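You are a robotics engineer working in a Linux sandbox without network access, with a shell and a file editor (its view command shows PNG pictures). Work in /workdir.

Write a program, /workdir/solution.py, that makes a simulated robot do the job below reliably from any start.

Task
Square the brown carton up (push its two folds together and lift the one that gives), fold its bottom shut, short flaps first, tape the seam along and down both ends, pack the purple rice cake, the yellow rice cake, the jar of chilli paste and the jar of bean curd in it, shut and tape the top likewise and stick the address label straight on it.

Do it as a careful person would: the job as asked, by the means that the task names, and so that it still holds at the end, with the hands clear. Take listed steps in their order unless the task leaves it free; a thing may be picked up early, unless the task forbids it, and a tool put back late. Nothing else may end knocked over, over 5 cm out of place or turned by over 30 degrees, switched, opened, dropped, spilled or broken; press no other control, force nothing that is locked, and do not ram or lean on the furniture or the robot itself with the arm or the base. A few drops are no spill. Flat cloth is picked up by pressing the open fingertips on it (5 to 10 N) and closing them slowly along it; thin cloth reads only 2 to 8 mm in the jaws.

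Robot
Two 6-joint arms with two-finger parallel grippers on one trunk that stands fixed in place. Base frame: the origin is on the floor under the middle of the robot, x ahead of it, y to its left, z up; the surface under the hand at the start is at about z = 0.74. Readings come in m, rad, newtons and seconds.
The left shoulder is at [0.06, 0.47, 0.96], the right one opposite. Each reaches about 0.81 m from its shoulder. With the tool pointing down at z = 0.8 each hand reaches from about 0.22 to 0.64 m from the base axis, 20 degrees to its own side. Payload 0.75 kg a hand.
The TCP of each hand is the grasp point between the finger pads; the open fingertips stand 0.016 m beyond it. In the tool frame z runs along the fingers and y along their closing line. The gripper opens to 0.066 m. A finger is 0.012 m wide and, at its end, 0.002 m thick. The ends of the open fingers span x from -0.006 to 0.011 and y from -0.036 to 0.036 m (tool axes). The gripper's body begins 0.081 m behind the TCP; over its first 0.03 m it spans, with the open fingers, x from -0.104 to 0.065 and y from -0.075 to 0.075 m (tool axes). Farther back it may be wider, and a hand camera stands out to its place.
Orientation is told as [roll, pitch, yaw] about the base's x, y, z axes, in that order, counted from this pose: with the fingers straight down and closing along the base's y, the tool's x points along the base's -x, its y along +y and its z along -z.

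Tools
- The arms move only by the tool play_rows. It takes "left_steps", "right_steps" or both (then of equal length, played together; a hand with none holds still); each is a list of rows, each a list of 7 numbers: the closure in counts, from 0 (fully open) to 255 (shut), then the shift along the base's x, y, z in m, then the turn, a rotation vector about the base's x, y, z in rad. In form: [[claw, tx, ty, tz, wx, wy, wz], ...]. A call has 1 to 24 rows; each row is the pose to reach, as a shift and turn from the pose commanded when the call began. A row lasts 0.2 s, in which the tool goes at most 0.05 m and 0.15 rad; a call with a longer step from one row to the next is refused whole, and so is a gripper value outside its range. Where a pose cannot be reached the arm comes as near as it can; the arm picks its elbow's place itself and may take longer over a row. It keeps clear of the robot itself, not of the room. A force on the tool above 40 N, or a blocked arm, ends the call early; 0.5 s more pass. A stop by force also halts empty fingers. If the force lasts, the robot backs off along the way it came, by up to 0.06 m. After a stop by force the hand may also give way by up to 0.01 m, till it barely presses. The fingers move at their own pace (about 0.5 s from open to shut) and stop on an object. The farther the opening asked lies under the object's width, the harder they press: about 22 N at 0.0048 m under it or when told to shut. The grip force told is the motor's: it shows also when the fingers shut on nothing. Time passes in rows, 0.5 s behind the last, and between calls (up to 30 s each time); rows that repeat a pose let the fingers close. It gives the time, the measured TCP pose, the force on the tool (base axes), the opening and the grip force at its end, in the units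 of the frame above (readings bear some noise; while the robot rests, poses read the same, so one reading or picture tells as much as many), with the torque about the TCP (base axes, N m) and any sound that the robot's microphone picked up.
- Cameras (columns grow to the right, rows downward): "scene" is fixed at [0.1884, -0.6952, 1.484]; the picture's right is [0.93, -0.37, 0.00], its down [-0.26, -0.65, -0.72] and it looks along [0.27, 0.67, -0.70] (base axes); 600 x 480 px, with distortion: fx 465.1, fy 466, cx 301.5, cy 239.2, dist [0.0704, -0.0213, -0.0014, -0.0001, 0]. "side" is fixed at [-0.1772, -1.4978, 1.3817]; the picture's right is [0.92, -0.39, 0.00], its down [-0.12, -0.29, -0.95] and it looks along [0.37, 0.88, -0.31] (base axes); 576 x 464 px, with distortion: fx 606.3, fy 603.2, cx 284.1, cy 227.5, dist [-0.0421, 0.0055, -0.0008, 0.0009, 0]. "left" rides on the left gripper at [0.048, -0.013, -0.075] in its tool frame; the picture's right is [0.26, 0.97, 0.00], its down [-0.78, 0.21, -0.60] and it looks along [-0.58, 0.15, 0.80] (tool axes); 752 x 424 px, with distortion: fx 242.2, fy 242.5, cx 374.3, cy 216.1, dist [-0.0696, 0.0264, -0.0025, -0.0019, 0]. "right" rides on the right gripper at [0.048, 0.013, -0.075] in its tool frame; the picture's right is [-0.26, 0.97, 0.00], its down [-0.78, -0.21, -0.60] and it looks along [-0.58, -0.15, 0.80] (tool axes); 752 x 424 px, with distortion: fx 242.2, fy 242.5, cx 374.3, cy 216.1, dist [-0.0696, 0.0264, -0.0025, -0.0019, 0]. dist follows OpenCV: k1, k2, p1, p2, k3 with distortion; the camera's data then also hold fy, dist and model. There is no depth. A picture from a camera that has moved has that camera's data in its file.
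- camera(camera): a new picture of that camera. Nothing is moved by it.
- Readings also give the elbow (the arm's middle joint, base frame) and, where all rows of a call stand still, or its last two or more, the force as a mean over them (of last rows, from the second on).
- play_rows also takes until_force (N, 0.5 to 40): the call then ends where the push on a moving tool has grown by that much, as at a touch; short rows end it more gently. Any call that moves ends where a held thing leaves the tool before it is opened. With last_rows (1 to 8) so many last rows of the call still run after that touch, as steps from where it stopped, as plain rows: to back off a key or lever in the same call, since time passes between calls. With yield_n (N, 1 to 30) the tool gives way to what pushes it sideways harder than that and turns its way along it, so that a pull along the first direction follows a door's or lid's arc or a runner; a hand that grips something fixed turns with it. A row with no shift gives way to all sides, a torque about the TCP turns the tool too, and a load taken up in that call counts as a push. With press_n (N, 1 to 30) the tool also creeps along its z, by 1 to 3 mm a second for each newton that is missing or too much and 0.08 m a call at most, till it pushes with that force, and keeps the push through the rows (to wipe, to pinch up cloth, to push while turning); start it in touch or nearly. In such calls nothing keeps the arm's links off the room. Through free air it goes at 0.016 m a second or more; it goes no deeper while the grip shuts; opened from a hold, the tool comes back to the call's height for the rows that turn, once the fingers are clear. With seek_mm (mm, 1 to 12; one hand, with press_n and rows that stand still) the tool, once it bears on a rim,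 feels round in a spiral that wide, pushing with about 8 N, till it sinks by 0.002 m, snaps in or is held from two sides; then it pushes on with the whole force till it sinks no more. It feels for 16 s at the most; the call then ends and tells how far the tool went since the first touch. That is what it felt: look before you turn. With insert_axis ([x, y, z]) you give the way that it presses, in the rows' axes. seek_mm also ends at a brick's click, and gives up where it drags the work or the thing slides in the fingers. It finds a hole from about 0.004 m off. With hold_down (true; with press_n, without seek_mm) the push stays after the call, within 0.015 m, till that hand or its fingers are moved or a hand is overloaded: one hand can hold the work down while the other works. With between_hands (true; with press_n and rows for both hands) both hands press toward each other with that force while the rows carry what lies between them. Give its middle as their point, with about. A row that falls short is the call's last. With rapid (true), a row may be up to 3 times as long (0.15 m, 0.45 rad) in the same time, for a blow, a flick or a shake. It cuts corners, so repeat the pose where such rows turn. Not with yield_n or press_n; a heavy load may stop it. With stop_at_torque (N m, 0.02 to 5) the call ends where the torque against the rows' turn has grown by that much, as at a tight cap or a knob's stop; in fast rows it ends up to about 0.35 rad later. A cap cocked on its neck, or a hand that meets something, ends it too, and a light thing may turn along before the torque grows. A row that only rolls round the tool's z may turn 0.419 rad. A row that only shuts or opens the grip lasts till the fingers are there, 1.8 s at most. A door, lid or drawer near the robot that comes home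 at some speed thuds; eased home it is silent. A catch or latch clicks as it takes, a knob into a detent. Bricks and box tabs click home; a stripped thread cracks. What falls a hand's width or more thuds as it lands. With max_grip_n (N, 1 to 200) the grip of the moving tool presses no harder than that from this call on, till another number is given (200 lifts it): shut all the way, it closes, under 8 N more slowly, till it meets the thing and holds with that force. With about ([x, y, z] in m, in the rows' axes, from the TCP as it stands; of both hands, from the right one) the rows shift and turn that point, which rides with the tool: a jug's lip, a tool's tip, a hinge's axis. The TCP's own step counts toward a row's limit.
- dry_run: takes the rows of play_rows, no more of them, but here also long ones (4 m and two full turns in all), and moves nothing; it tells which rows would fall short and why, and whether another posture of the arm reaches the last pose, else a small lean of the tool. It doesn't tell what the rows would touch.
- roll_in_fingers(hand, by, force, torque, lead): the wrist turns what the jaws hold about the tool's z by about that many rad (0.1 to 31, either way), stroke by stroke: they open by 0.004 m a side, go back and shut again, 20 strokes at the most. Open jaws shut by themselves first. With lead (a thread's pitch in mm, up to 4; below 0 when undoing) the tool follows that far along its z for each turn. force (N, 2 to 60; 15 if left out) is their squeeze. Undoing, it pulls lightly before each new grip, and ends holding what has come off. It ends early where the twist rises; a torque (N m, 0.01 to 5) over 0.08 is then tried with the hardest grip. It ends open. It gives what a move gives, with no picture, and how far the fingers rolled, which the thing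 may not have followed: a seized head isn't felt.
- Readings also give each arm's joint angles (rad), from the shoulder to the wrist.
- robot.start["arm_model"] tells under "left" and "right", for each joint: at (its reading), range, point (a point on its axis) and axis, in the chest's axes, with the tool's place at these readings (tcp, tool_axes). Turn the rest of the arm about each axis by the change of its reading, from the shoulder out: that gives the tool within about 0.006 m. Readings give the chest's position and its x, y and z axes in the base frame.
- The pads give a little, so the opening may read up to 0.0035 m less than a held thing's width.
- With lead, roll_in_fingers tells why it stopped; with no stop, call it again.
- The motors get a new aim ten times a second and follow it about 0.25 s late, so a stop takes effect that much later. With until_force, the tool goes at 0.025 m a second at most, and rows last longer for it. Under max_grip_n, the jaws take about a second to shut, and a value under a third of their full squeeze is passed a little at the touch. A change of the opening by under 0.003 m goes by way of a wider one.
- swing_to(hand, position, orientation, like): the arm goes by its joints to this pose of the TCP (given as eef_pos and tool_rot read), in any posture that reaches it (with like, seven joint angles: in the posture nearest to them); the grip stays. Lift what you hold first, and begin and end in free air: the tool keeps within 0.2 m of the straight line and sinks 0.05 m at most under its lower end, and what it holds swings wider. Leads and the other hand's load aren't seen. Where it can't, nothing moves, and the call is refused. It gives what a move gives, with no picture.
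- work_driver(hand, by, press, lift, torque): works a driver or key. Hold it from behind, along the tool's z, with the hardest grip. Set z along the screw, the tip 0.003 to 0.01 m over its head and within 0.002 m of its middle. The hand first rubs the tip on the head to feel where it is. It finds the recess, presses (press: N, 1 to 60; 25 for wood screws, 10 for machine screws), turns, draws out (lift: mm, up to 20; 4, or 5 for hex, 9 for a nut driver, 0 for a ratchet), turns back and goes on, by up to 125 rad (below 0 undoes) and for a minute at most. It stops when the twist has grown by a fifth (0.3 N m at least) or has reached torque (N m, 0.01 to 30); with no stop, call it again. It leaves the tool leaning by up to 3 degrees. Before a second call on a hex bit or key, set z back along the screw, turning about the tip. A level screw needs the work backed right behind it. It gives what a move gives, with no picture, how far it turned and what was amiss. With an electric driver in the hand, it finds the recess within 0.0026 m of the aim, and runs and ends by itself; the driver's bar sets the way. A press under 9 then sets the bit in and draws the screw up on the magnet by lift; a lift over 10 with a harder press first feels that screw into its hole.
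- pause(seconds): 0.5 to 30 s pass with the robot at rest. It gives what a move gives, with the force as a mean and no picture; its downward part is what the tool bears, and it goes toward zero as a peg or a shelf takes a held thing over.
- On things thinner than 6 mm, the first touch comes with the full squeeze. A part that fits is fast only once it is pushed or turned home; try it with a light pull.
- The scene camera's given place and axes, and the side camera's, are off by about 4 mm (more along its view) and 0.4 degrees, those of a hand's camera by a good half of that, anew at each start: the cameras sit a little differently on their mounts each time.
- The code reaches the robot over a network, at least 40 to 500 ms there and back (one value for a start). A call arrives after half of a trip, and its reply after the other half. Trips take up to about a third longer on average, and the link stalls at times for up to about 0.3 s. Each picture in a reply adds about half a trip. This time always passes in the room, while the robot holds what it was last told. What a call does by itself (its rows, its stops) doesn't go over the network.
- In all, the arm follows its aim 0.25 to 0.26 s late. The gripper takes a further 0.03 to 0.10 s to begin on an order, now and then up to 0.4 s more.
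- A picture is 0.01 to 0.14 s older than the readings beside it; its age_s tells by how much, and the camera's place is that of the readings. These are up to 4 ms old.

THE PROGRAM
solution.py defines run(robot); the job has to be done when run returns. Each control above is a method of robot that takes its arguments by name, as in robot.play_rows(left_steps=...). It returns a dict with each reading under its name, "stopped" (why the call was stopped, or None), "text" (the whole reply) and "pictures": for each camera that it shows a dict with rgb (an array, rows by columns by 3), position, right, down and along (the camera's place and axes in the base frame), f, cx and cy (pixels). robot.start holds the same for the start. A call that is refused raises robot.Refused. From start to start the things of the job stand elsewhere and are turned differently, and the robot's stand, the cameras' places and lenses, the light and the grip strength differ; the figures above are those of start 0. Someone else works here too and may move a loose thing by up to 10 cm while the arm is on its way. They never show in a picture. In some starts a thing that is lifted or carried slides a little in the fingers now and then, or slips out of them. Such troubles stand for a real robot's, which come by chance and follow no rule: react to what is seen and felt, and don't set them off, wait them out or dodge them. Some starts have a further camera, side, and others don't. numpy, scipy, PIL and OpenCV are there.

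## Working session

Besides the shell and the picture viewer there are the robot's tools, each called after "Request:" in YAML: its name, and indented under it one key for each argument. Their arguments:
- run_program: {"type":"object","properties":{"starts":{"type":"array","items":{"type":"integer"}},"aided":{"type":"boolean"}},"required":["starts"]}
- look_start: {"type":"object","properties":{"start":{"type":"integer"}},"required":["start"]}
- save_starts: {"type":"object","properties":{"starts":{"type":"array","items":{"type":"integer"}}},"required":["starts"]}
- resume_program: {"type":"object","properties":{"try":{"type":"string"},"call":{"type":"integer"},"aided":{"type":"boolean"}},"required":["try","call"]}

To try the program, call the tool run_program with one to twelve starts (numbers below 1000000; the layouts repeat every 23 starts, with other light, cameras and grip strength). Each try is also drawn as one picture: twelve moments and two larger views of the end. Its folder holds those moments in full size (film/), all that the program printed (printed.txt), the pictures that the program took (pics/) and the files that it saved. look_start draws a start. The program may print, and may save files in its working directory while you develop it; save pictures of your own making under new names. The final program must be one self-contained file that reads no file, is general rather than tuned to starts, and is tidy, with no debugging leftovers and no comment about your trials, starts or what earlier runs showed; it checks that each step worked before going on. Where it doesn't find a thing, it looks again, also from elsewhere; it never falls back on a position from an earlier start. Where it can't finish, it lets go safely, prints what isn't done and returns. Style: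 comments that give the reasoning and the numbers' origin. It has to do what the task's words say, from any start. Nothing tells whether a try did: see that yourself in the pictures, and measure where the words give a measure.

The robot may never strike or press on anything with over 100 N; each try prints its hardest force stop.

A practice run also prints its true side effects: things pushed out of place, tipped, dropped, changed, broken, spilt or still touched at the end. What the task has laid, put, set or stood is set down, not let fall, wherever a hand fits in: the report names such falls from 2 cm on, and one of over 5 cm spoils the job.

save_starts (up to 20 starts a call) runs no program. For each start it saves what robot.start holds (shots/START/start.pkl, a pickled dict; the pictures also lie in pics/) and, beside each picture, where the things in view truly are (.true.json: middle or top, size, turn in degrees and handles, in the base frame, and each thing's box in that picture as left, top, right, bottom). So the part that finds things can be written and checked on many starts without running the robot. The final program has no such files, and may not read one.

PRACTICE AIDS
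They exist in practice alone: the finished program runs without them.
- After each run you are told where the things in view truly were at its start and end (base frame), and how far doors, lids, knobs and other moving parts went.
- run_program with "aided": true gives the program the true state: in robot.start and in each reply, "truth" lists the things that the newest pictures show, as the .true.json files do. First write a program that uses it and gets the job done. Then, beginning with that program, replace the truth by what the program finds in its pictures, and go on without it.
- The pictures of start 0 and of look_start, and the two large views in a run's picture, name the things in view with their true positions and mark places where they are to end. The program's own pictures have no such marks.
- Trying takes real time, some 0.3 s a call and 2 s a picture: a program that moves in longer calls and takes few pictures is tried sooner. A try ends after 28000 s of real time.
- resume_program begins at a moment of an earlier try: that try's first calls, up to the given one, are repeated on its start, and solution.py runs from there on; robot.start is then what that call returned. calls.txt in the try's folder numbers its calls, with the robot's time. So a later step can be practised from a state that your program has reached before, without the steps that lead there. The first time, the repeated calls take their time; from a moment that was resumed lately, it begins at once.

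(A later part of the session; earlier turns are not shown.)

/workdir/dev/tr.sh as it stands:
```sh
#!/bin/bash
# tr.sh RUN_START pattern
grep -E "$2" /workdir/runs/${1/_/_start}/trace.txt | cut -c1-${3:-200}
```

Request:
run_program:
  starts: [2,5,12,14,1,6]
  aided: true

```text
start 2: the program ran to its end; ended at 431 s after 287 calls; force stops 1, the hardest at 40 N; side effects: none; picture: runs/076_start2/film.png
truly, at the start (base frame, m): brown carton middle [0.395, -0.072, 0.742], turned -88.0 degrees; purple rice cake middle [0.24, 0.118, 0.758], turned -81.0 degrees; brown carton inside top [0.346, -0.074, 0.828], turned -88.0 degrees; yellow rice cake middle [0.298, 0.314, 0.758], turned -73.0 degrees; jar of chilli paste middle [0.257, 0.216, 0.769], turned 61.0 degrees; jar of bean curd middle [0.562, 0.224, 0.769], turned -27.0 degrees; address label middle [0.411, 0.146, 0.815], turned -73.0 degrees; red tape gun middle [0.474, -0.486, 0.769], turned -4.0 degrees; label feeder middle [0.436, 0.154, 0.777], turned -73.0 degrees; brown carton right wall middle [0.401, -0.277, 0.745], turned to 2.0 degrees (shut 90.0, open 0.0); brown carton right bottom flap middle [0.307, -0.28, 0.745], turned to -0.0 degrees (shut 90.0, open 0.0); brown carton back wall middle [0.4, -0.242, 0.752], turned to 178.0 degrees (shut 90.0, open 0.0); brown carton right top flap middle [0.496, -0.274, 0.745], turned to -0.0 degrees (shut 90.0, open 0.0); brown carton back bottom flap middle [0.302, -0.245, 0.752], turned to 0.0 degrees (shut 90.0, open 0.0); brown carton back top flap middle [0.499, -0.239, 0.752], turned to 0.0 degrees (shut 90.0, open 0.0)
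truly, at the end (base frame, m): brown carton middle [0.229, -0.06, 0.881], turned -64.0 degrees; purple rice cake middle [0.413, 0.398, 0.758], turned -89.0 degrees; brown carton inside top [0.307, -0.021, 0.931], turned -64.0 degrees; yellow rice cake middle [0.399, 0.302, 0.758], turned -88.0 degrees; jar of chilli paste middle [0.257, 0.216, 0.769], turned 61.0 degrees; jar of bean curd middle [0.562, 0.224, 0.769], turned -27.0 degrees; address label middle [0.397, 0.16, 0.815], turned -83.0 degrees; brown carton left bottom flap middle [0.259, 0.073, 0.976], turned to 1.0 degrees (shut 90.0, open 0.0); brown carton right bottom flap middle [0.366, -0.146, 0.976], turned to -1.5 degrees (shut 90.0, open 0.0); brown carton back bottom flap middle [0.383, -0.017, 0.978], turned to 19.4 degrees (shut 90.0, open 0.0); brown carton front bottom flap middle [0.228, -0.06, 0.98], turned to -1.1 degrees (shut 90.0, open 0.0); brown carton left wall middle [0.258, 0.074, 0.881], turned to 79.7 degrees (shut 90.0, open 0.0); brown carton right wall middle [0.366, -0.145, 0.881], turned to 79.7 degrees (shut 90.0, open 0.0); brown carton back wall middle [0.395, -0.011, 0.881], turned to 100.3 degrees (shut 90.0, open 0.0); brown carton right top flap middle [0.366, -0.145, 0.787], turned to 0.0 degrees (shut 90.0, open 0.0); brown carton left top flap middle [0.258, 0.074, 0.787], turned to 0.0 degrees (shut 90.0, open 0.0)
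truly, parts that move: brown carton right wall turns from 90 (shut) to 0 (open) degrees: 2 at the start, 2 to 135 on the way, 79.7 at the end; brown carton right bottom flap turns from 90 (shut) to 0 (open) degrees: -0 at the start, -7.4 to 1.4 on the way, -1.5 at the end; brown carton back wall turns from 90 (shut) to 0 (open) degrees: 178 at the start, 45 to 178 on the way, 100.3 at the end; brown carton right top flap turns from 90 (shut) to 0 (open) degrees: -0 at the start, -0 to 0.1 on the way, 0 at the end; brown carton back bottom flap turns from 90 (shut) to 0 (open) degrees: 0 at the start, 0 to 29.9 on the way, 19.4 at the end; brown carton back top flap turns from 90 (shut) to 0 (open) degrees: 0 at the start, -0.1 to 7.4 on the way, 1 at the end; brown carton front bottom flap turns from 90 (shut) to 0 (open) degrees: 0 at the start, -2 to 0.6 on the way, -1.1 at the end; brown carton left bottom flap turns from 90 (shut) to 0 (open) degrees: 0 at the start, -4.7 to 5.4 on the way, 1 at the end
survey@7 clear@29   94 ! raise_the_walls:129 stopped in row 3 (left hand): the force on the tool passed its limit at 40 N (the readings are from after the stop); the commanded pose is now the measured one
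  94 (raise_the_walls:130) the carton jammed as it was raised
  94 FAILED in square  square:197 square:130
 147 (part_the_layers:87) the carton's layers did not part
 211 (part_the_layers:87) the carton's layers did not part
square@213 stand@227  404 (fit_carton:242) the carton does not look as it should
 404 carton fit FAILED [  0.408  -0.097 -90.866 -14.173 -11.86   -4.546  13.862] {'name': 'brown carton', 'centre': [0.229, -0.06, 0.881], 'size': [0.24, 0.111, 0.004], 'yaw': -64.0, 'tilt': 90, 'foot_top_z': [0.826, 0.937]} bbf=19 bw=100 fbf=-1 lbf=1 ltf=0 lw=80 rbf=-2 rtf=0 rw=80
 404 FAILED in bottom  fold:117 eyes:268 eyes:242
 415 (fit_carton:242) the carton does not look as it should
 415 carton fit FAILED [  0.408  -0.097 -90.866 -14.173 -11.86   -4.546  13.862] {'name': 'brown carton', 'centre': [0.229, -0.06, 0.881], 'size': [0.24, 0.111, 0.004], 'yaw': -64.0, 'tilt': 90, 'foot_top_z': [0.826, 0.937]} bbf=19 bw=100 fbf=-1 lbf=1 ltf=0 lw=80 rbf=-2 rtf=0 rw=80
 415 FAILED in bottom  fold:117 eyes:268 eyes:242
 426 (fit_carton:242) the carton does not look as it should
 426 carton fit FAILED [  0.408  -0.097 -90.866 -14.173 -11.86   -4.546  13.862] {'name': 'brown carton', 'centre': [0.229, -0.06, 0.881], 'size': [0.24, 0.111, 0.004], 'yaw': -64.0, 'tilt': 90, 'foot_top_z': [0.826, 0.937]} bbf=19 bw=100 fbf=-1 lbf=1 ltf=0 lw=80 rbf=-2 rtf=0 rw=80
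 426 FAILED in bottom  fold:117 eyes:268 eyes:242

start 5: the program ran to its end; ended at 267 s after 155 calls; force stops 0; side effects: pc carton left is still touched; picture: runs/076_start5/film.png
truly, at the start (base frame, m): brown carton middle [0.484, -0.044, 0.742], turned -91.0 degrees; purple rice cake middle [0.392, 0.159, 0.758], turned -83.0 degrees; brown carton inside top [0.434, -0.043, 0.828], turned -91.0 degrees; yellow rice cake middle [0.404, 0.274, 0.758], turned 85.0 degrees; jar of chilli paste middle [0.506, 0.132, 0.769], turned 2.0 degrees; jar of bean curd middle [0.672, 0.121, 0.769], turned 78.0 degrees; address label middle [0.621, 0.283, 0.815], turned -104.0 degrees; brown carton front bottom flap middle [0.385, -0.042, 0.742], turned to 0.0 degrees (shut 90.0, open 0.0); brown carton left bottom flap middle [0.389, -0.007, 0.749], turned to 0.0 degrees (shut 90.0, open 0.0); brown carton back bottom flap middle [0.381, -0.212, 0.752], turned to 0.0 degrees (shut 90.0, open 0.0); brown carton right bottom flap middle [0.384, -0.247, 0.745], turned to -0.0 degrees (shut 90.0, open 0.0); brown carton left wall middle [0.484, -0.009, 0.749], turned to 2.0 degrees (shut 90.0, open 0.0); brown carton back wall middle [0.48, -0.214, 0.752], turned to 178.0 degrees (shut 90.0, open 0.0); brown carton right wall middle [0.479, -0.249, 0.745], turned to 2.0 degrees (shut 90.0, open 0.0); label feeder middle [0.646, 0.276, 0.777], turned -104.0 degrees; brown carton left top flap middle [0.579, -0.011, 0.749], turned to 0.0 degrees (shut 90.0, open 0.0)
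truly, at the end (base frame, m): brown carton middle [0.437, -0.114, 0.742], turned -82.0 degrees; purple rice cake middle [0.444, 0.356, 0.758], turned -93.0 degrees; brown carton inside top [0.388, -0.12, 0.828], turned -82.0 degrees; yellow rice cake middle [0.404, 0.274, 0.758], turned 85.0 degrees; jar of chilli paste middle [0.506, 0.132, 0.769], turned 2.0 degrees; jar of bean curd middle [0.409, 0.468, 0.769], turned 26.0 degrees; address label middle [0.621, 0.283, 0.815], turned -104.0 degrees; brown carton left wall middle [0.43, -0.061, 0.796], turned to 36.4 degrees (shut 90.0, open 0.0); brown carton left top flap middle [0.524, -0.048, 0.796], turned to 0.0 degrees (shut 90.0, open 0.0); brown carton front top flap middle [0.535, -0.1, 0.742], turned to 0.1 degrees (shut 90.0, open 0.0); brown carton left bottom flap middle [0.336, -0.074, 0.796], turned to 0.0 degrees (shut 90.0, open 0.0); brown carton back wall middle [0.456, -0.249, 0.846], turned to 143.6 degrees (shut 90.0, open 0.0); brown carton front bottom flap middle [0.34, -0.127, 0.743], turned to 1.1 degrees (shut 90.0, open 0.0); brown carton back top flap middle [0.554, -0.236, 0.846], turned to 0.1 degrees (shut 90.0, open 0.0); brown carton back bottom flap middle [0.358, -0.262, 0.846], turned to 0.1 degrees (shut 90.0, open 0.0); brown carton right wall middle [0.463, -0.301, 0.793], turned to 36.4 degrees (shut 90.0, open 0.0)
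truly, parts that move: brown carton front bottom flap turns from 90 (shut) to 0 (open) degrees: 0 at the start, 0 to 1.8 on the way, 1.1 at the end; brown carton left bottom flap turns from 90 (shut) to 0 (open) degrees: 0 at the start, 0 to 0 on the way, 0 at the end; brown carton back bottom flap turns from 90 (shut) to 0 (open) degrees: 0 at the start, 0 to 0.1 on the way, 0.1 at the end; brown carton right bottom flap turns from 90 (shut) to 0 (open) degrees: -0 at the start, -0 to 0.1 on the way, 0.1 at the end; brown carton left wall turns from 90 (shut) to 0 (open) degrees: 2 at the start, 2 to 94 on the way, 36.4 at the end; brown carton back wall turns from 90 (shut) to 0 (open) degrees: 178 at the start, 86 to 178 on the way, 143.6 at the end; brown carton right wall turns from 90 (shut) to 0 (open) degrees: 2 at the start, 2 to 94 on the way, 36.4 at the end; brown carton left top flap turns from 90 (shut) to 0 (open) degrees: 0 at the start, 0 to 0 on the way, 0 at the end
survey@7   38 find jar of bean curd [0.68 0.14 1.23] err 4,17,0 48/0.98
  47 ! pick:111 stopped in row 3 (left hand): the held thing left the tool; the commanded pose is now the measured one
  47 (pick:111) the left hand lost what it held
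  47 FAILED in clear  goods:162 goods:150 goods:111
  57 find jar of bean curd [0.69 0.14 1.09] err 11,19,0 66/1.00
clear@42  152 (overbend:158) a hand finds nothing to bear on
 152 FAILED in square  square:198 square:158
 209 (overbend:158) a hand finds nothing to bear on
 209 FAILED in square  square:198 square:158
 265 (overbend:158) a hand finds nothing to bear on
 265 FAILED in square  square:198 square:158

start 12: the program ran to its end; ended at 552 s after 337 calls; force stops 1, the hardest at 41 N; side effects: pc gun is still touched; picture: runs/076_start12/film.png
truly, at the start (base frame, m): brown carton middle [0.268, -0.081, 0.742], turned -84.0 degrees; purple rice cake middle [0.284, 0.106, 0.758], turned -84.0 degrees; brown carton inside top [0.219, -0.086, 0.828], turned -84.0 degrees; yellow rice cake middle [0.315, 0.249, 0.758], turned 160.0 degrees; jar of chilli paste middle [0.469, 0.104, 0.769], turned -98.0 degrees; jar of bean curd middle [0.545, -0.028, 0.769], turned -179.0 degrees; address label middle [0.549, 0.219, 0.815], turned -93.0 degrees; brown carton left top flap middle [0.359, -0.037, 0.749], turned to 0.0 degrees (shut 90.0, open 0.0); brown carton front top flap middle [0.367, -0.071, 0.742], turned to 0.0 degrees (shut 90.0, open 0.0); brown carton left wall middle [0.265, -0.046, 0.749], turned to 2.0 degrees (shut 90.0, open 0.0); brown carton back top flap middle [0.383, -0.24, 0.752], turned to 0.0 degrees (shut 90.0, open 0.0); brown carton left bottom flap middle [0.17, -0.056, 0.749], turned to 0.0 degrees (shut 90.0, open 0.0); brown carton back wall middle [0.285, -0.25, 0.752], turned to 178.0 degrees (shut 90.0, open 0.0); brown carton front bottom flap middle [0.17, -0.091, 0.742], turned to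 0.0 degrees (shut 90.0, open 0.0); brown carton right top flap middle [0.383, -0.276, 0.745], turned to -0.0 degrees (shut 90.0, open 0.0); brown carton right wall middle [0.289, -0.285, 0.745], turned to 2.0 degrees (shut 90.0, open 0.0)
truly, at the end (base frame, m): brown carton middle [0.383, -0.186, 0.881], turned -37.0 degrees; purple rice cake middle [0.502, 0.378, 0.758], turned 62.0 degrees; brown carton inside top [0.435, -0.116, 0.931], turned -37.0 degrees; yellow rice cake middle [0.315, 0.249, 0.758], turned 160.0 degrees; jar of chilli paste middle [0.404, 0.314, 0.769], turned -126.0 degrees; jar of bean curd middle [0.409, 0.221, 0.769], turned -139.0 degrees; address label middle [0.549, 0.219, 0.815], turned -93.0 degrees; red tape gun middle [0.564, -0.316, 1.086], turned 118.0 degrees; brown carton left bottom flap middle [0.374, -0.072, 0.93], turned to 93.7 degrees (shut 90.0, open 0.0); brown carton front bottom flap middle [0.409, -0.151, 0.937], turned to 90.2 degrees (shut 90.0, open 0.0); brown carton back bottom flap middle [0.466, -0.085, 0.937], turned to 90.3 degrees (shut 90.0, open 0.0); brown carton left wall middle [0.34, -0.045, 0.881], turned to 87.7 degrees (shut 90.0, open 0.0); brown carton right bottom flap middle [0.502, -0.164, 0.931], turned to 92.7 degrees (shut 90.0, open 0.0); brown carton back wall middle [0.492, -0.051, 0.881], turned to 92.3 degrees (shut 90.0, open 0.0); brown carton left top flap middle [0.34, -0.045, 0.787], turned to -0.1 degrees (shut 90.0, open 0.0); brown carton right wall middle [0.535, -0.191, 0.881], turned to 87.7 degrees (shut 90.0, open 0.0)
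truly, parts that move: brown carton left top flap turns from 90 (shut) to 0 (open) degrees: 0 at the start, -0.2 to 0.1 on the way, -0.1 at the end; brown carton front top flap turns from 90 (shut) to 0 (open) degrees: 0 at the start, -0.8 to 1.8 on the way, 1.3 at the end; brown carton left wall turns from 90 (shut) to 0 (open) degrees: 2 at the start, 2 to 135 on the way, 87.7 at the end; brown carton back top flap turns from 90 (shut) to 0 (open) degrees: 0 at the start, -0.9 to 1.7 on the way, -0.9 at the end; brown carton left bottom flap turns from 90 (shut) to 0 (open) degrees: 0 at the start, 0 to 156.1 on the way, 93.7 at the end; brown carton back wall turns from 90 (shut) to 0 (open) degrees: 178 at the start, 45 to 178 on the way, 92.3 at the end; brown carton front bottom flap turns from 90 (shut) to 0 (open) degrees: 0 at the start, 0 to 90.4 on the way, 90.2 at the end; brown carton right top flap turns from 90 (shut) to 0 (open) degrees: -0 at the start, -0 to 0.5 on the way, 0.4 at the end
survey@7 clear@44   80 ! slide_flat:32 stopped in row 3 (right hand): the force on the tool passed its limit at 41 N (the readings are from after the stop); the commanded pose is now the measured one
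 136 (overbend:158) a hand finds nothing to bear on
 136 FAILED in square  square:198 square:158
square@128 stand@144 bottom@186  341 (fit_carton:242) the carton does not look as it should
 341 carton fit FAILED [  0.387  -0.082 -37.331  90.     90.     51.265  49.409] {'name': 'brown carton', 'centre': [0.338, -0.149, 0.881], 'size': [0.24, 0.111, 0.004], 'yaw': -36.0, 'tilt': 90, 'foot_top_z': [0.826, 0.937]} bbf=53 bw=92 fbf=53 lbf=94 ltf=-0 lw=88 rbf=93 rw=88
 341 FAILED in tape1  tape:232 tape:183 eyes:268 eyes:242
 384 find tape gun [ 0.5  -0.51 20.57] err 11,-6,1 107/0.83
 474 (lay_near_wall:175) a hand finds nothing to bear on
 474 FAILED in tape1  tape:232 tape:195 tape:175
 523 find tape gun [ 0.5  -0.5  19.86] err 10,-6,-0 110/0.83
 550 (fit_carton:242) the carton does not look as it should
 550 carton fit FAILED [  0.424  -0.124 -38.187  90.408  89.842  90.065  81.568] {'name': 'brown carton', 'centre': [0.383, -0.186, 0.881], 'size': [0.24, 0.111, 0.004], 'yaw': -37.0, 'tilt': 90, 'foot_top_z': [0.826, 0.937]} bbf=90 bw=92 fbf=90 lbf=94 ltf=-0 lw=88 rbf=93 rw=88
 550 FAILED in tape1  tape:232 tape:183 eyes:268 eyes:242

start 14: the program ran to its end; ended at 808 s after 507 calls; force stops 0; side effects: none; picture: runs/076_start14/film.png
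truly, at the start (base frame, m): brown carton middle [0.369, -0.099, 0.742], turned -96.0 degrees; purple rice cake middle [0.296, 0.112, 0.758], turned 103.0 degrees; brown carton inside top [0.319, -0.094, 0.828], turned -96.0 degrees; yellow rice cake middle [0.406, 0.332, 0.758], turned 145.0 degrees; jar of chilli paste middle [0.331, 0.205, 0.769], turned -95.0 degrees; jar of bean curd middle [0.616, 0.048, 0.769], turned 50.0 degrees; address label middle [0.56, 0.173, 0.815], turned -64.0 degrees; brown carton left wall middle [0.372, -0.064, 0.749], turned to 2.0 degrees (shut 90.0, open 0.0); brown carton left top flap middle [0.467, -0.074, 0.749], turned to 0.0 degrees (shut 90.0, open 0.0); brown carton front top flap middle [0.467, -0.109, 0.742], turned to 0.0 degrees (shut 90.0, open 0.0); brown carton left bottom flap middle [0.278, -0.055, 0.749], turned to 0.0 degrees (shut 90.0, open 0.0); brown carton front bottom flap middle [0.27, -0.089, 0.742], turned to 0.0 degrees (shut 90.0, open 0.0); brown carton back wall middle [0.352, -0.268, 0.752], turned to 178.0 degrees (shut 90.0, open 0.0); brown carton back top flap middle [0.45, -0.278, 0.752], turned to 0.0 degrees (shut 90.0, open 0.0); brown carton back bottom flap middle [0.253, -0.258, 0.752], turned to 0.0 degrees (shut 90.0, open 0.0); brown carton right wall middle [0.348, -0.304, 0.745], turned to 2.0 degrees (shut 90.0, open 0.0)
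truly, at the end (base frame, m): brown carton middle [0.301, -0.169, 0.881], turned -84.0 degrees; purple rice cake middle [0.543, 0.337, 0.758], turned -5.0 degrees; brown carton inside top [0.387, -0.16, 0.931], turned -84.0 degrees; yellow rice cake middle [0.406, 0.332, 0.758], turned 145.0 degrees; jar of chilli paste middle [0.331, 0.205, 0.769], turned -95.0 degrees; jar of bean curd middle [0.291, 0.335, 0.769], turned -34.0 degrees; address label middle [0.557, 0.175, 0.815], turned -66.0 degrees; brown carton left bottom flap middle [0.375, -0.042, 0.976], turned to -0.5 degrees (shut 90.0, open 0.0); brown carton back bottom flap middle [0.475, -0.157, 0.98], turned to -1.4 degrees (shut 90.0, open 0.0); brown carton front bottom flap middle [0.3, -0.169, 0.98], turned to -1.0 degrees (shut 90.0, open 0.0); brown carton right bottom flap middle [0.399, -0.261, 0.969], turned to 33.0 degrees (shut 90.0, open 0.0); brown carton left wall middle [0.375, -0.042, 0.881], turned to 87.6 degrees (shut 90.0, open 0.0); brown carton back wall middle [0.474, -0.157, 0.881], turned to 92.4 degrees (shut 90.0, open 0.0); brown carton right wall middle [0.401, -0.284, 0.881], turned to 87.6 degrees (shut 90.0, open 0.0); brown carton left top flap middle [0.375, -0.042, 0.787], turned to -0.0 degrees (shut 90.0, open 0.0); brown carton back top flap middle [0.474, -0.157, 0.783], turned to 0.5 degrees (shut 90.0, open 0.0)
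truly, parts that move: brown carton left wall turns from 90 (shut) to 0 (open) degrees: 2 at the start, 2 to 135 on the way, 87.6 at the end; brown carton left top flap turns from 90 (shut) to 0 (open) degrees: 0 at the start, 0 to 0 on the way, -0 at the end; brown carton front top flap turns from 90 (shut) to 0 (open) degrees: 0 at the start, -0.7 to 2.1 on the way, 1.4 at the end; brown carton left bottom flap turns from 90 (shut) to 0 (open) degrees: 0 at the start, -0.7 to 14.5 on the way, -0.5 at the end; brown carton front bottom flap turns from 90 (shut) to 0 (open) degrees: 0 at the start, -1.9 to 1.1 on the way, -1 at the end; brown carton back wall turns from 90 (shut) to 0 (open) degrees: 178 at the start, 45 to 178 on the way, 92.4 at the end; brown carton back top flap turns from 90 (shut) to 0 (open) degrees: 0 at the start, 0 to 2.9 on the way, 0.5 at the end; brown carton back bottom flap turns from 90 (shut) to 0 (open) degrees: 0 at the start, -4.6 to 0.1 on the way, -1.4 at the end
survey@7   43 find jar of bean curd [ 0.62  0.06 -1.36] err 2,14,0 73/1.00
clear@31 square@81 stand@95  268 carton [ 0.386 -0.161] [-85. -16.  29.  -3.  -5.] 281/0.69 true u-4 v-5 yaw0 tilt90 bbf=-1 bw=94 fbf=-0 ftf=1 lbf=-0 ltf=-0 lw=86 rbf=32 rw=86
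 321 carton [ 0.382 -0.171] [-86. -18.  32.  -3.  -4.] 291/0.73 true u-10 v-4 yaw1 tilt90 bbf=-1 bw=93 fbf=-1 ftf=1 lbf=-0 ltf=-0 lw=87 rbf=32 rw=87
 366 (fold_bottom:122) the short flaps do not go down
 366 FAILED in bottom  fold:122
 434 carton [ 0.385 -0.178] [-85. -18.  33.  -4.  -4.] 287/0.72 true u-12 v-3 yaw0 tilt90 bbf=-1 bw=93 fbf=-1 ftf=1 lbf=-0 ltf=-0 lw=87 rbf=33 rw=87
 540 carton [ 0.385 -0.172] [-85. -19.  33.  -3.  -4.] 284/0.70 true u-13 v-3 yaw0 tilt90 bbf=-1 bw=94 fbf=-1 ftf=1 lbf=-0 ltf=-0 lw=86 rbf=33 rw=86
 588 (fold_bottom:122) the short flaps do not go down
 588 FAILED in bottom  fold:122
 652 carton [ 0.388 -0.165] [-84. -18.  37.  -3.  -3.] 273/0.71 true u-7 v-4 yaw0 tilt90 bbf=-1 bw=94 fbf=-0 ftf=1 lbf=-1 ltf=-0 lw=86 rbf=33 rw=86
 709 carton [ 0.387 -0.174] [-84. -18.  33.  -4.  -4.] 275/0.73 true u-11 v-3 yaw0 tilt90 bbf=-1 bw=94 fbf=-1 ftf=1 lbf=-1 ltf=-0 lw=86 rbf=33 rw=86
 807 (fold_bottom:122) the short flaps do not go down
 807 FAILED in bottom  fold:122

start 1: the program ran to its end; ended at 573 s after 348 calls; force stops 0; side effects: none; picture: runs/076_start1/film.png
truly, at the start (base frame, m): brown carton middle [0.49, -0.014, 0.742], turned -104.0 degrees; purple rice cake middle [0.335, 0.185, 0.758], turned -87.0 degrees; brown carton inside top [0.442, -0.001, 0.828], turned -104.0 degrees; yellow rice cake middle [0.326, 0.344, 0.758], turned 178.0 degrees; jar of chilli paste middle [0.465, 0.172, 0.769], turned -90.0 degrees; jar of bean curd middle [0.539, 0.163, 0.769], turned -117.0 degrees; address label middle [0.515, 0.285, 0.815], turned -90.0 degrees; brown carton back bottom flap middle [0.352, -0.154, 0.752], turned to 0.0 degrees (shut 90.0, open 0.0); brown carton front bottom flap middle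 [0.394, 0.011, 0.742], turned to 0.0 degrees (shut 90.0, open 0.0); brown carton right bottom flap middle [0.347, -0.189, 0.745], turned to -0.0 degrees (shut 90.0, open 0.0); brown carton left bottom flap middle [0.406, 0.044, 0.749], turned to 0.0 degrees (shut 90.0, open 0.0); brown carton back wall middle [0.447, -0.178, 0.752], turned to 178.0 degrees (shut 90.0, open 0.0); brown carton right wall middle [0.439, -0.213, 0.745], turned to 2.0 degrees (shut 90.0, open 0.0); brown carton left wall middle [0.498, 0.02, 0.749], turned to 2.0 degrees (shut 90.0, open 0.0); label feeder middle [0.541, 0.285, 0.777], turned -90.0 degrees; brown carton back top flap middle [0.543, -0.203, 0.752], turned to 0.0 degrees (shut 90.0, open 0.0)
truly, at the end (base frame, m): brown carton middle [0.317, -0.12, 0.881], turned -40.0 degrees; purple rice cake middle [0.446, 0.442, 0.758], turned -95.0 degrees; brown carton inside top [0.373, -0.054, 0.931], turned -40.0 degrees; yellow rice cake middle [0.326, 0.344, 0.758], turned 178.0 degrees; jar of chilli paste middle [0.38, 0.212, 0.769], turned -169.0 degrees; jar of bean curd middle [0.539, 0.163, 0.769], turned -117.0 degrees; address label middle [0.515, 0.285, 0.815], turned -90.0 degrees; brown carton front bottom flap middle [0.344, -0.087, 0.937], turned to 90.4 degrees (shut 90.0, open 0.0); brown carton left bottom flap middle [0.313, -0.005, 0.929], turned to 95.6 degrees (shut 90.0, open 0.0); brown carton left wall middle [0.281, 0.023, 0.881], turned to 88.3 degrees (shut 90.0, open 0.0); brown carton back bottom flap middle [0.404, -0.023, 0.937], turned to 90.2 degrees (shut 90.0, open 0.0); brown carton right bottom flap middle [0.435, -0.105, 0.932], turned to 91.9 degrees (shut 90.0, open 0.0); brown carton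 front top flap middle [0.317, -0.12, 0.783], turned to 0.3 degrees (shut 90.0, open 0.0); brown carton back wall middle [0.432, 0.01, 0.881], turned to 91.7 degrees (shut 90.0, open 0.0); brown carton left top flap middle [0.281, 0.023, 0.787], turned to 0.0 degrees (shut 90.0, open 0.0); brown carton right wall middle [0.468, -0.134, 0.881], turned to 88.3 degrees (shut 90.0, open 0.0)
truly, parts that move: brown carton back bottom flap turns from 90 (shut) to 0 (open) degrees: 0 at the start, 0 to 90.4 on the way, 90.2 at the end; brown carton front bottom flap turns from 90 (shut) to 0 (open) degrees: 0 at the start, -1.6 to 90.5 on the way, 90.4 at the end; brown carton right bottom flap turns from 90 (shut) to 0 (open) degrees: -0 at the start, -0.8 to 150.9 on the way, 91.9 at the end; brown carton left bottom flap turns from 90 (shut) to 0 (open) degrees: 0 at the start, -2.9 to 158.7 on the way, 95.6 at the end; brown carton back wall turns from 90 (shut) to 0 (open) degrees: 178 at the start, 45 to 178 on the way, 91.7 at the end; brown carton right wall turns from 90 (shut) to 0 (open) degrees: 2 at the start, 2 to 135 on the way, 88.3 at the end; brown carton left wall turns from 90 (shut) to 0 (open) degrees: 2 at the start, 2 to 135 on the way, 88.3 at the end; brown carton back top flap turns from 90 (shut) to 0 (open) degrees: 0 at the start, -1.9 to 1.2 on the way, 0.9 at the end
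survey@7 clear@30 square@79 stand@93 bottom@132  244 find tape gun [ 0.43 -0.41 16.47] err 8,13,6 118/0.83
 246 find tape gun [ 0.43 -0.42 15.92] err 11,7,6 112/0.79
 249 find tape gun [ 0.43 -0.41 17.06] err 5,14,7 123/0.96
 389 bare ['-110,2', '-90,2', '-70,2', '-50,2', '-30,2', '-10,2', '10,2', '110,2', '-122,-46', '122,-12', '122,-30']
 389 (tape_shut:235) the tape leaves a part of the seam bare
 389 FAILED in tape1  tape:235
 410 find tape gun [ 0.45 -0.42 18.37] err 12,9,6 126/0.88
 412 find tape gun [ 0.44 -0.42 18.01] err 8,10,6 103/0.79
 415 find tape gun [ 0.44 -0.41 19.16] err 5,15,7 138/0.99
 526 ! put_gun_back:69 stopped in row 3 (right hand): the held thing left the tool; the commanded pose is now the measured one
 526 (put_gun_back:69) the right hand lost what it held
 526 FAILED in tape1  tape:233 tape:69
 550 find tape gun NOT FOUND [  0.576  -0.532 156.   ]
 560 find tape gun NOT FOUND None
 563 find tape gun NOT FOUND None
 567 find tape gun NOT FOUND None
 571 find tape gun NOT FOUND None
 571 (find_again:220) the tape gun is nowhere to be seen
 571 FAILED in tape1  tape:231 tape:39 eyes:220

start 6: the program ran to its end; ended at 656 s after 392 calls; force stops 0; side effects: pc carton is still touched; pc carton left is still touched; pc carton back bottom is still touched; pc carton front bottom is still touched; pc gun is still touched; picture: runs/076_start6/film.png
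truly, at the start (base frame, m): brown carton middle [0.483, -0.109, 0.742], turned -92.0 degrees; purple rice cake middle [0.363, 0.109, 0.758], turned -75.0 degrees; brown carton inside top [0.433, -0.107, 0.828], turned -92.0 degrees; yellow rice cake middle [0.479, 0.168, 0.758], turned 5.0 degrees; jar of chilli paste middle [0.44, 0.31, 0.769], turned -55.0 degrees; jar of bean curd middle [0.641, 0.131, 0.769], turned 177.0 degrees; address label middle [0.574, 0.273, 0.815], turned -105.0 degrees; brown carton left bottom flap middle [0.389, -0.07, 0.749], turned to 0.0 degrees (shut 90.0, open 0.0); brown carton front bottom flap middle [0.384, -0.105, 0.742], turned to 0.0 degrees (shut 90.0, open 0.0); brown carton left wall middle [0.484, -0.074, 0.749], turned to 2.0 degrees (shut 90.0, open 0.0); brown carton back bottom flap middle [0.378, -0.275, 0.752], turned to 0.0 degrees (shut 90.0, open 0.0); brown carton left top flap middle [0.579, -0.077, 0.749], turned to 0.0 degrees (shut 90.0, open 0.0); brown carton back wall middle [0.477, -0.278, 0.752], turned to 178.0 degrees (shut 90.0, open 0.0); brown carton front top flap middle [0.582, -0.112, 0.742], turned to 0.0 degrees (shut 90.0, open 0.0); brown carton right bottom flap middle [0.381, -0.31, 0.745], turned to -0.0 degrees (shut 90.0, open 0.0); brown carton right wall middle [0.476, -0.314, 0.745], turned to 2.0 degrees (shut 90.0, open 0.0)
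truly, at the end (base frame, m): brown carton middle [0.278, -0.096, 0.882], turned -30.0 degrees; purple rice cake middle [0.339, 0.281, 0.758], turned 179.0 degrees; brown carton inside top [0.322, -0.021, 0.931], turned -30.0 degrees; yellow rice cake middle [0.404, 0.423, 0.758], turned 92.0 degrees; jar of chilli paste middle [0.44, 0.31, 0.769], turned -55.0 degrees; jar of bean curd middle [0.641, 0.131, 0.769], turned 177.0 degrees; address label middle [0.574, 0.273, 0.815], turned -105.0 degrees; brown carton left bottom flap middle [0.255, 0.017, 0.93], turned to 94.4 degrees (shut 90.0, open 0.0); brown carton front bottom flap middle [0.3, -0.059, 0.937], turned to 90.2 degrees (shut 90.0, open 0.0); brown carton back bottom flap middle [0.346, 0.015, 0.937], turned to 90.2 degrees (shut 90.0, open 0.0); red tape gun middle [0.51, -0.174, 1.007], turned 138.0 degrees; brown carton left wall middle [0.218, 0.04, 0.881], turned to 88.9 degrees (shut 90.0, open 0.0); brown carton back wall middle [0.368, 0.052, 0.882], turned to 91.1 degrees (shut 90.0, open 0.0); brown carton right bottom flap middle [0.391, -0.061, 0.933], turned to 90.8 degrees (shut 90.0, open 0.0); brown carton right wall middle [0.428, -0.083, 0.882], turned to 88.9 degrees (shut 90.0, open 0.0); brown carton left top flap middle [0.219, 0.04, 0.786], turned to 0.0 degrees (shut 90.0, open 0.0)
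truly, parts that move: brown carton left bottom flap turns from 90 (shut) to 0 (open) degrees: 0 at the start, -3.7 to 157.4 on the way, 94.4 at the end; brown carton front bottom flap turns from 90 (shut) to 0 (open) degrees: 0 at the start, -2.7 to 90.4 on the way, 90.2 at the end; brown carton left wall turns from 90 (shut) to 0 (open) degrees: 2 at the start, 2 to 135 on the way, 88.9 at the end; brown carton back bottom flap turns from 90 (shut) to 0 (open) degrees: 0 at the start, 0 to 90.3 on the way, 90.2 at the end; brown carton left top flap turns from 90 (shut) to 0 (open) degrees: 0 at the start, 0 to 0 on the way, 0 at the end; brown carton back wall turns from 90 (shut) to 0 (open) degrees: 178 at the start, 45 to 178 on the way, 91.1 at the end; brown carton front top flap turns from 90 (shut) to 0 (open) degrees: 0 at the start, -0.2 to 3.6 on the way, -0.2 at the end; brown carton right bottom flap turns from 90 (shut) to 0 (open) degrees: -0 at the start, -0 to 152.5 on the way, 90.8 at the end
survey@7 clear@29 square@74 stand@89 bottom@149  278 find tape gun [ 0.52 -0.48 12.51] err 3,12,5 92/0.78
 283 find tape gun [ 0.52 -0.48 13.49] err 1,13,5 101/0.85
 423 bare ['-110,2', '-90,2', '-70,2', '-50,2', '-30,2', '-10,2', '10,2', '30,2', '50,2', '70,2']
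 423 (tape_shut:235) the tape leaves a part of the seam bare
 423 FAILED in tape1  tape:235
 443 find tape gun [ 0.53 -0.49 12.81] err 6,11,5 96/0.77
 446 find tape gun [ 0.52 -0.49 13.82] err 1,13,6 100/0.87
 581 bare ['-110,2', '-90,2', '-70,2', '-50,2', '-30,2', '-10,2', '10,2', '30,2', '50,2']
 581 (tape_shut:235) the tape leaves a part of the seam bare
 581 FAILED in tape1  tape:235
 602 find tape gun [ 0.53 -0.49 13.2 ] err 2,12,5 91/0.81
 606 find tape gun [ 0.53 -0.49 14.26] err 1,14,6 103/0.82
 655 (lay_far_wall:142) a hand finds nothing to bear on
 655 FAILED in tape1  tape:232 tape:193 tape:142
```

```bash
cd /workdir; dev/tr.sh 076_6 "lay_top|align|shut fit|carton \[|lay_far_wall:14[256]" 150 | sed 's/bbf=.*rw=/rw=/' | awk '$1>270 && $1<400' | head -22; echo;  dev/tr.sh 076_1 "true lay_top|align|shut fit|carton \[" 150 | sed 's/bbf=.*rw=/rw=/' | awk '$1>240 && $1<390'
```

```text
 310 carton [ 0.374 -0.073] [-39.  90.  90.  55.  49.] 139/0.80 true u8 v7 yaw1 tilt90 rw=88
 321 shut fit 197/0.78 1,3 bbf=90 bw=92 fbf=90 ftf=1 lbf=95 ltf=0 lw=88 rbf=92
 321 align moved 0,7,4 left over -12,-6,5
 328 #190 lay_far_wall:142 r p484.9,-159.1,884.2 e-1,-1,-5 F13,-4,-4 w23
 334    true lay_far_wall:145 ('102,-1,34', array([-2., -1.]), -25) w21.9 ('320,-128,881', 90) 
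 334 #196 lay_far_wall:145 r p461.6,-131.9,956.1 e-24,26,1 F1,0,-6 w22
 336 #197 lay_far_wall:146 r p486.3,-156.5,972.8 e0,1,-4 F1,0,-5 w22 | l p309.4,-23.3,945.0 e-2,0,1 F0,1,5 w66
 337 #198 lay_top:152 r p445.1,-124.6,966.6 e-3,3,-5 F4,4,-2 w22
 338 #199 lay_top:153 r p447.0,-128.7,949.6 e-1,-1,-1 F3,1,10 w22
 342 #200 lay_top:154 r p455.4,-134.5,954.4 e0,-1,-5 F3,3,-1 w22
 344    true lay_top:155 ('60,-16,13', array([-4.,  0.]), 8) w21.7 ('320,-128,881', 90) 
 344 #202 lay_top:155 r p432.1,-115.9,950.7 e0,-1,1 F3,1,8 w22
 347 #203 lay_top:156 l p413.1,92.0,989.7 e0,-1,0 F2,-3,0 w66
 350    true lay_top:157 ('-80,-13,13', array([-4.,  0.]), 13) w21.7 ('320,-128,881', 90) 
 350 #205 lay_top:157 r p324.8,-24.0,953.6 e2,3,4 F0,-3,10 w22
 356 #206 lay_top:158 l p461.8,-5.1,990.8 e-1,0,1 F-4,3,-2 w66
 357 #207 lay_top:159 l p428.3,-46.1,960.0 e-3,-2,0 F0,0,0 w66
 358 #208 lay_top:160 l p427.6,-44.7,937.9 e-4,-1,-2 F-2,4,16 w65
 361 #209 lay_top:161 r p290.3,-2.9,959.9 e-1,-1,-8 F0,-2,-5 w22

 273 carton [ 0.359 -0.063] [-39.  90.  91.  53.  51.] 140/0.97 true u10 v7 yaw-0 tilt90 rw=88
 284 shut fit 178/0.71 4,6 bbf=86 btf=-2 bw=92 fbf=90 ftf=4 lbf=96 ltf=0 lw=88 rbf=91
 284 align moved 0,-17,8 left over -18,1,-3
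 286 shut fit 174/0.70 2,6 bbf=86 bw=92 fbf=90 ftf=4 lbf=96 ltf=0 lw=88 rbf=91
 286 align moved 0,-2,0 left over -16,3,-3
 311    true lay_top:155 ('35,-12,14', array([-4.,  4.]), 8) w21.7 ('315,-133,881', 90) 
 317    true lay_top:157 ('-102,-14,14', array([-6.,  5.]), 13) w21.7 ('317,-130,881', 90) 
 386 carton [ 0.371 -0.059] [-39.  90.  91.  90.  90.] 381/0.98 true u-2 v2 yaw-1 tilt90 rw=88
```

```bash
cd /workdir; dev/tr.sh 076_5 "raise_the|overbend" 125 | sed -n 6,19p; echo; dev/tr.sh 076_2 "raise_the|part_the_layers:8[0-9]" 125 | sed -n 1,12p
```

```text
 128 #75 raise_the_walls:129 l p442.6,14.3,744.4 e4,3,1 F3,3,1 w30 | r p446.7,-302.2,899.2 e2,0,7 F0,-4,1 w30
 129 #76 raise_the_walls:129 l p441.7,11.6,747.5 e3,1,4 F2,3,2 w30 | r p447.0,-278.5,907.7 e3,2,8 F-2,-6,8 w30
 131 #77 raise_the_walls:129 l p442.5,10.5,749.1 e3,1,6 F2,3,2 w30 | r p446.9,-253.8,913.2 e3,4,10 F-3,-5,7 w30
 134 #78 overbend:143 r p448.6,-255.2,914.4 e4,3,11 F0,0,1 w66
 139 #79 overbend:146 r p479.0,-243.7,913.6 e2,10,10 F-2,-4,8 w66
 141 #80 overbend:153 r p474.5,-167.4,919.0 e-2,8,6 F-2,-3,13 w66
 142 #81 overbend:153 r p474.3,-171.3,918.9 e-2,5,2 F-1,-2,4 w66
 145 #82 overbend:155 l p439.3,201.4,914.1 e1,2,1 F4,0,-1 w30
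 148 #83 overbend:157 r p471.4,-53.1,863.3 e-5,1,-9 F-4,-5,0 w66
 150 #84 overbend:158 r p472.2,-52.1,858.7 e-4,0,-11 F-4,-4,-1 w66
 151 #85 overbend:158 r p471.6,-52.1,846.5 e-5,0,-12 F0,0,1 w66
 152 #86 overbend:158 r p470.9,-52.0,835.4 e-5,0,-11 F1,1,2 w66
 152 (overbend:158) a hand finds nothing to bear on
 179 #103 raise_the_walls:129 l p445.2,35.4,740.9 e-1,0,-2 F5,-1,-1 w30 | r p456.0,-351.3,847.6 e4,1,5 F-1,-3,0 w30

  86 #53 part_the_layers:83 l p435.6,35.5,740.9 e-11,1,-21 F4,2,1 w30 | r p447.4,-365.3,768.8 e0,1,0 F0,-9,-2 w30
  87 #54 part_the_layers:83 l p435.6,36.1,740.9 e-11,1,-21 F3,8,0 w30 | r p448.6,-363.0,785.6 e1,2,2 F-1,-14,-1 w30
  88 #55 part_the_layers:83 l p435.3,36.4,740.8 e-11,2,-21 F3,13,-2 w30 | r p450.3,-356.2,799.3 e3,7,6 F0,-16,1 w30
  90 #56 part_the_layers:83 l p435.2,36.4,740.8 e-11,2,-21 F3,10,0 w30 | r p450.2,-350.9,813.9 e2,9,5 F0,-10,0 w30
  91 #57 raise_the_walls:129 l p434.1,48.2,739.8 e-1,0,-3 F4,0,6 w30 | r p453.1,-348.2,818.7 e4,-3,4 F0,-7,0 w30
  92 #58 raise_the_walls:129 l p447.4,37.0,739.9 e12,19,-2 F-7,17,18 w29 | r p450.5,-359.5,838.7 e2,4,4 F1,-4,-1 w30
  94 ! raise_the_walls:129 stopped in row 3 (left hand): the force on the tool passed its limit at 40 N (the readings are fro
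  94 #59 raise_the_walls:129 l p448.1,25.4,756.3 e0,0,0 F-2,2,2 w32 | r p451.0,-377.8,861.2 e0,0,0 F-1,0,1 w30
  94 (raise_the_walls:130) the carton jammed as it was raised
 141 #96 part_the_layers:83 l p423.7,14.2,752.6 e-21,-13,-10 F-4,5,1 w30 | r p447.1,-330.9,771.2 e-3,22,2 F-1,0,-2 w30
 142 #97 part_the_layers:83 l p412.7,0.1,755.7 e-32,-27,-7 F-4,4,0 w30 | r p444.3,-317.3,787.4 e-6,34,4 F1,0,-1 w30
 143 #98 part_the_layers:83 l p401.4,-12.9,756.4 e-43,-40,-7 F-1,1,0 w30 | r p440.6,-303.7,799.0 e-10,46,5 F-1,0,-2 w30
```

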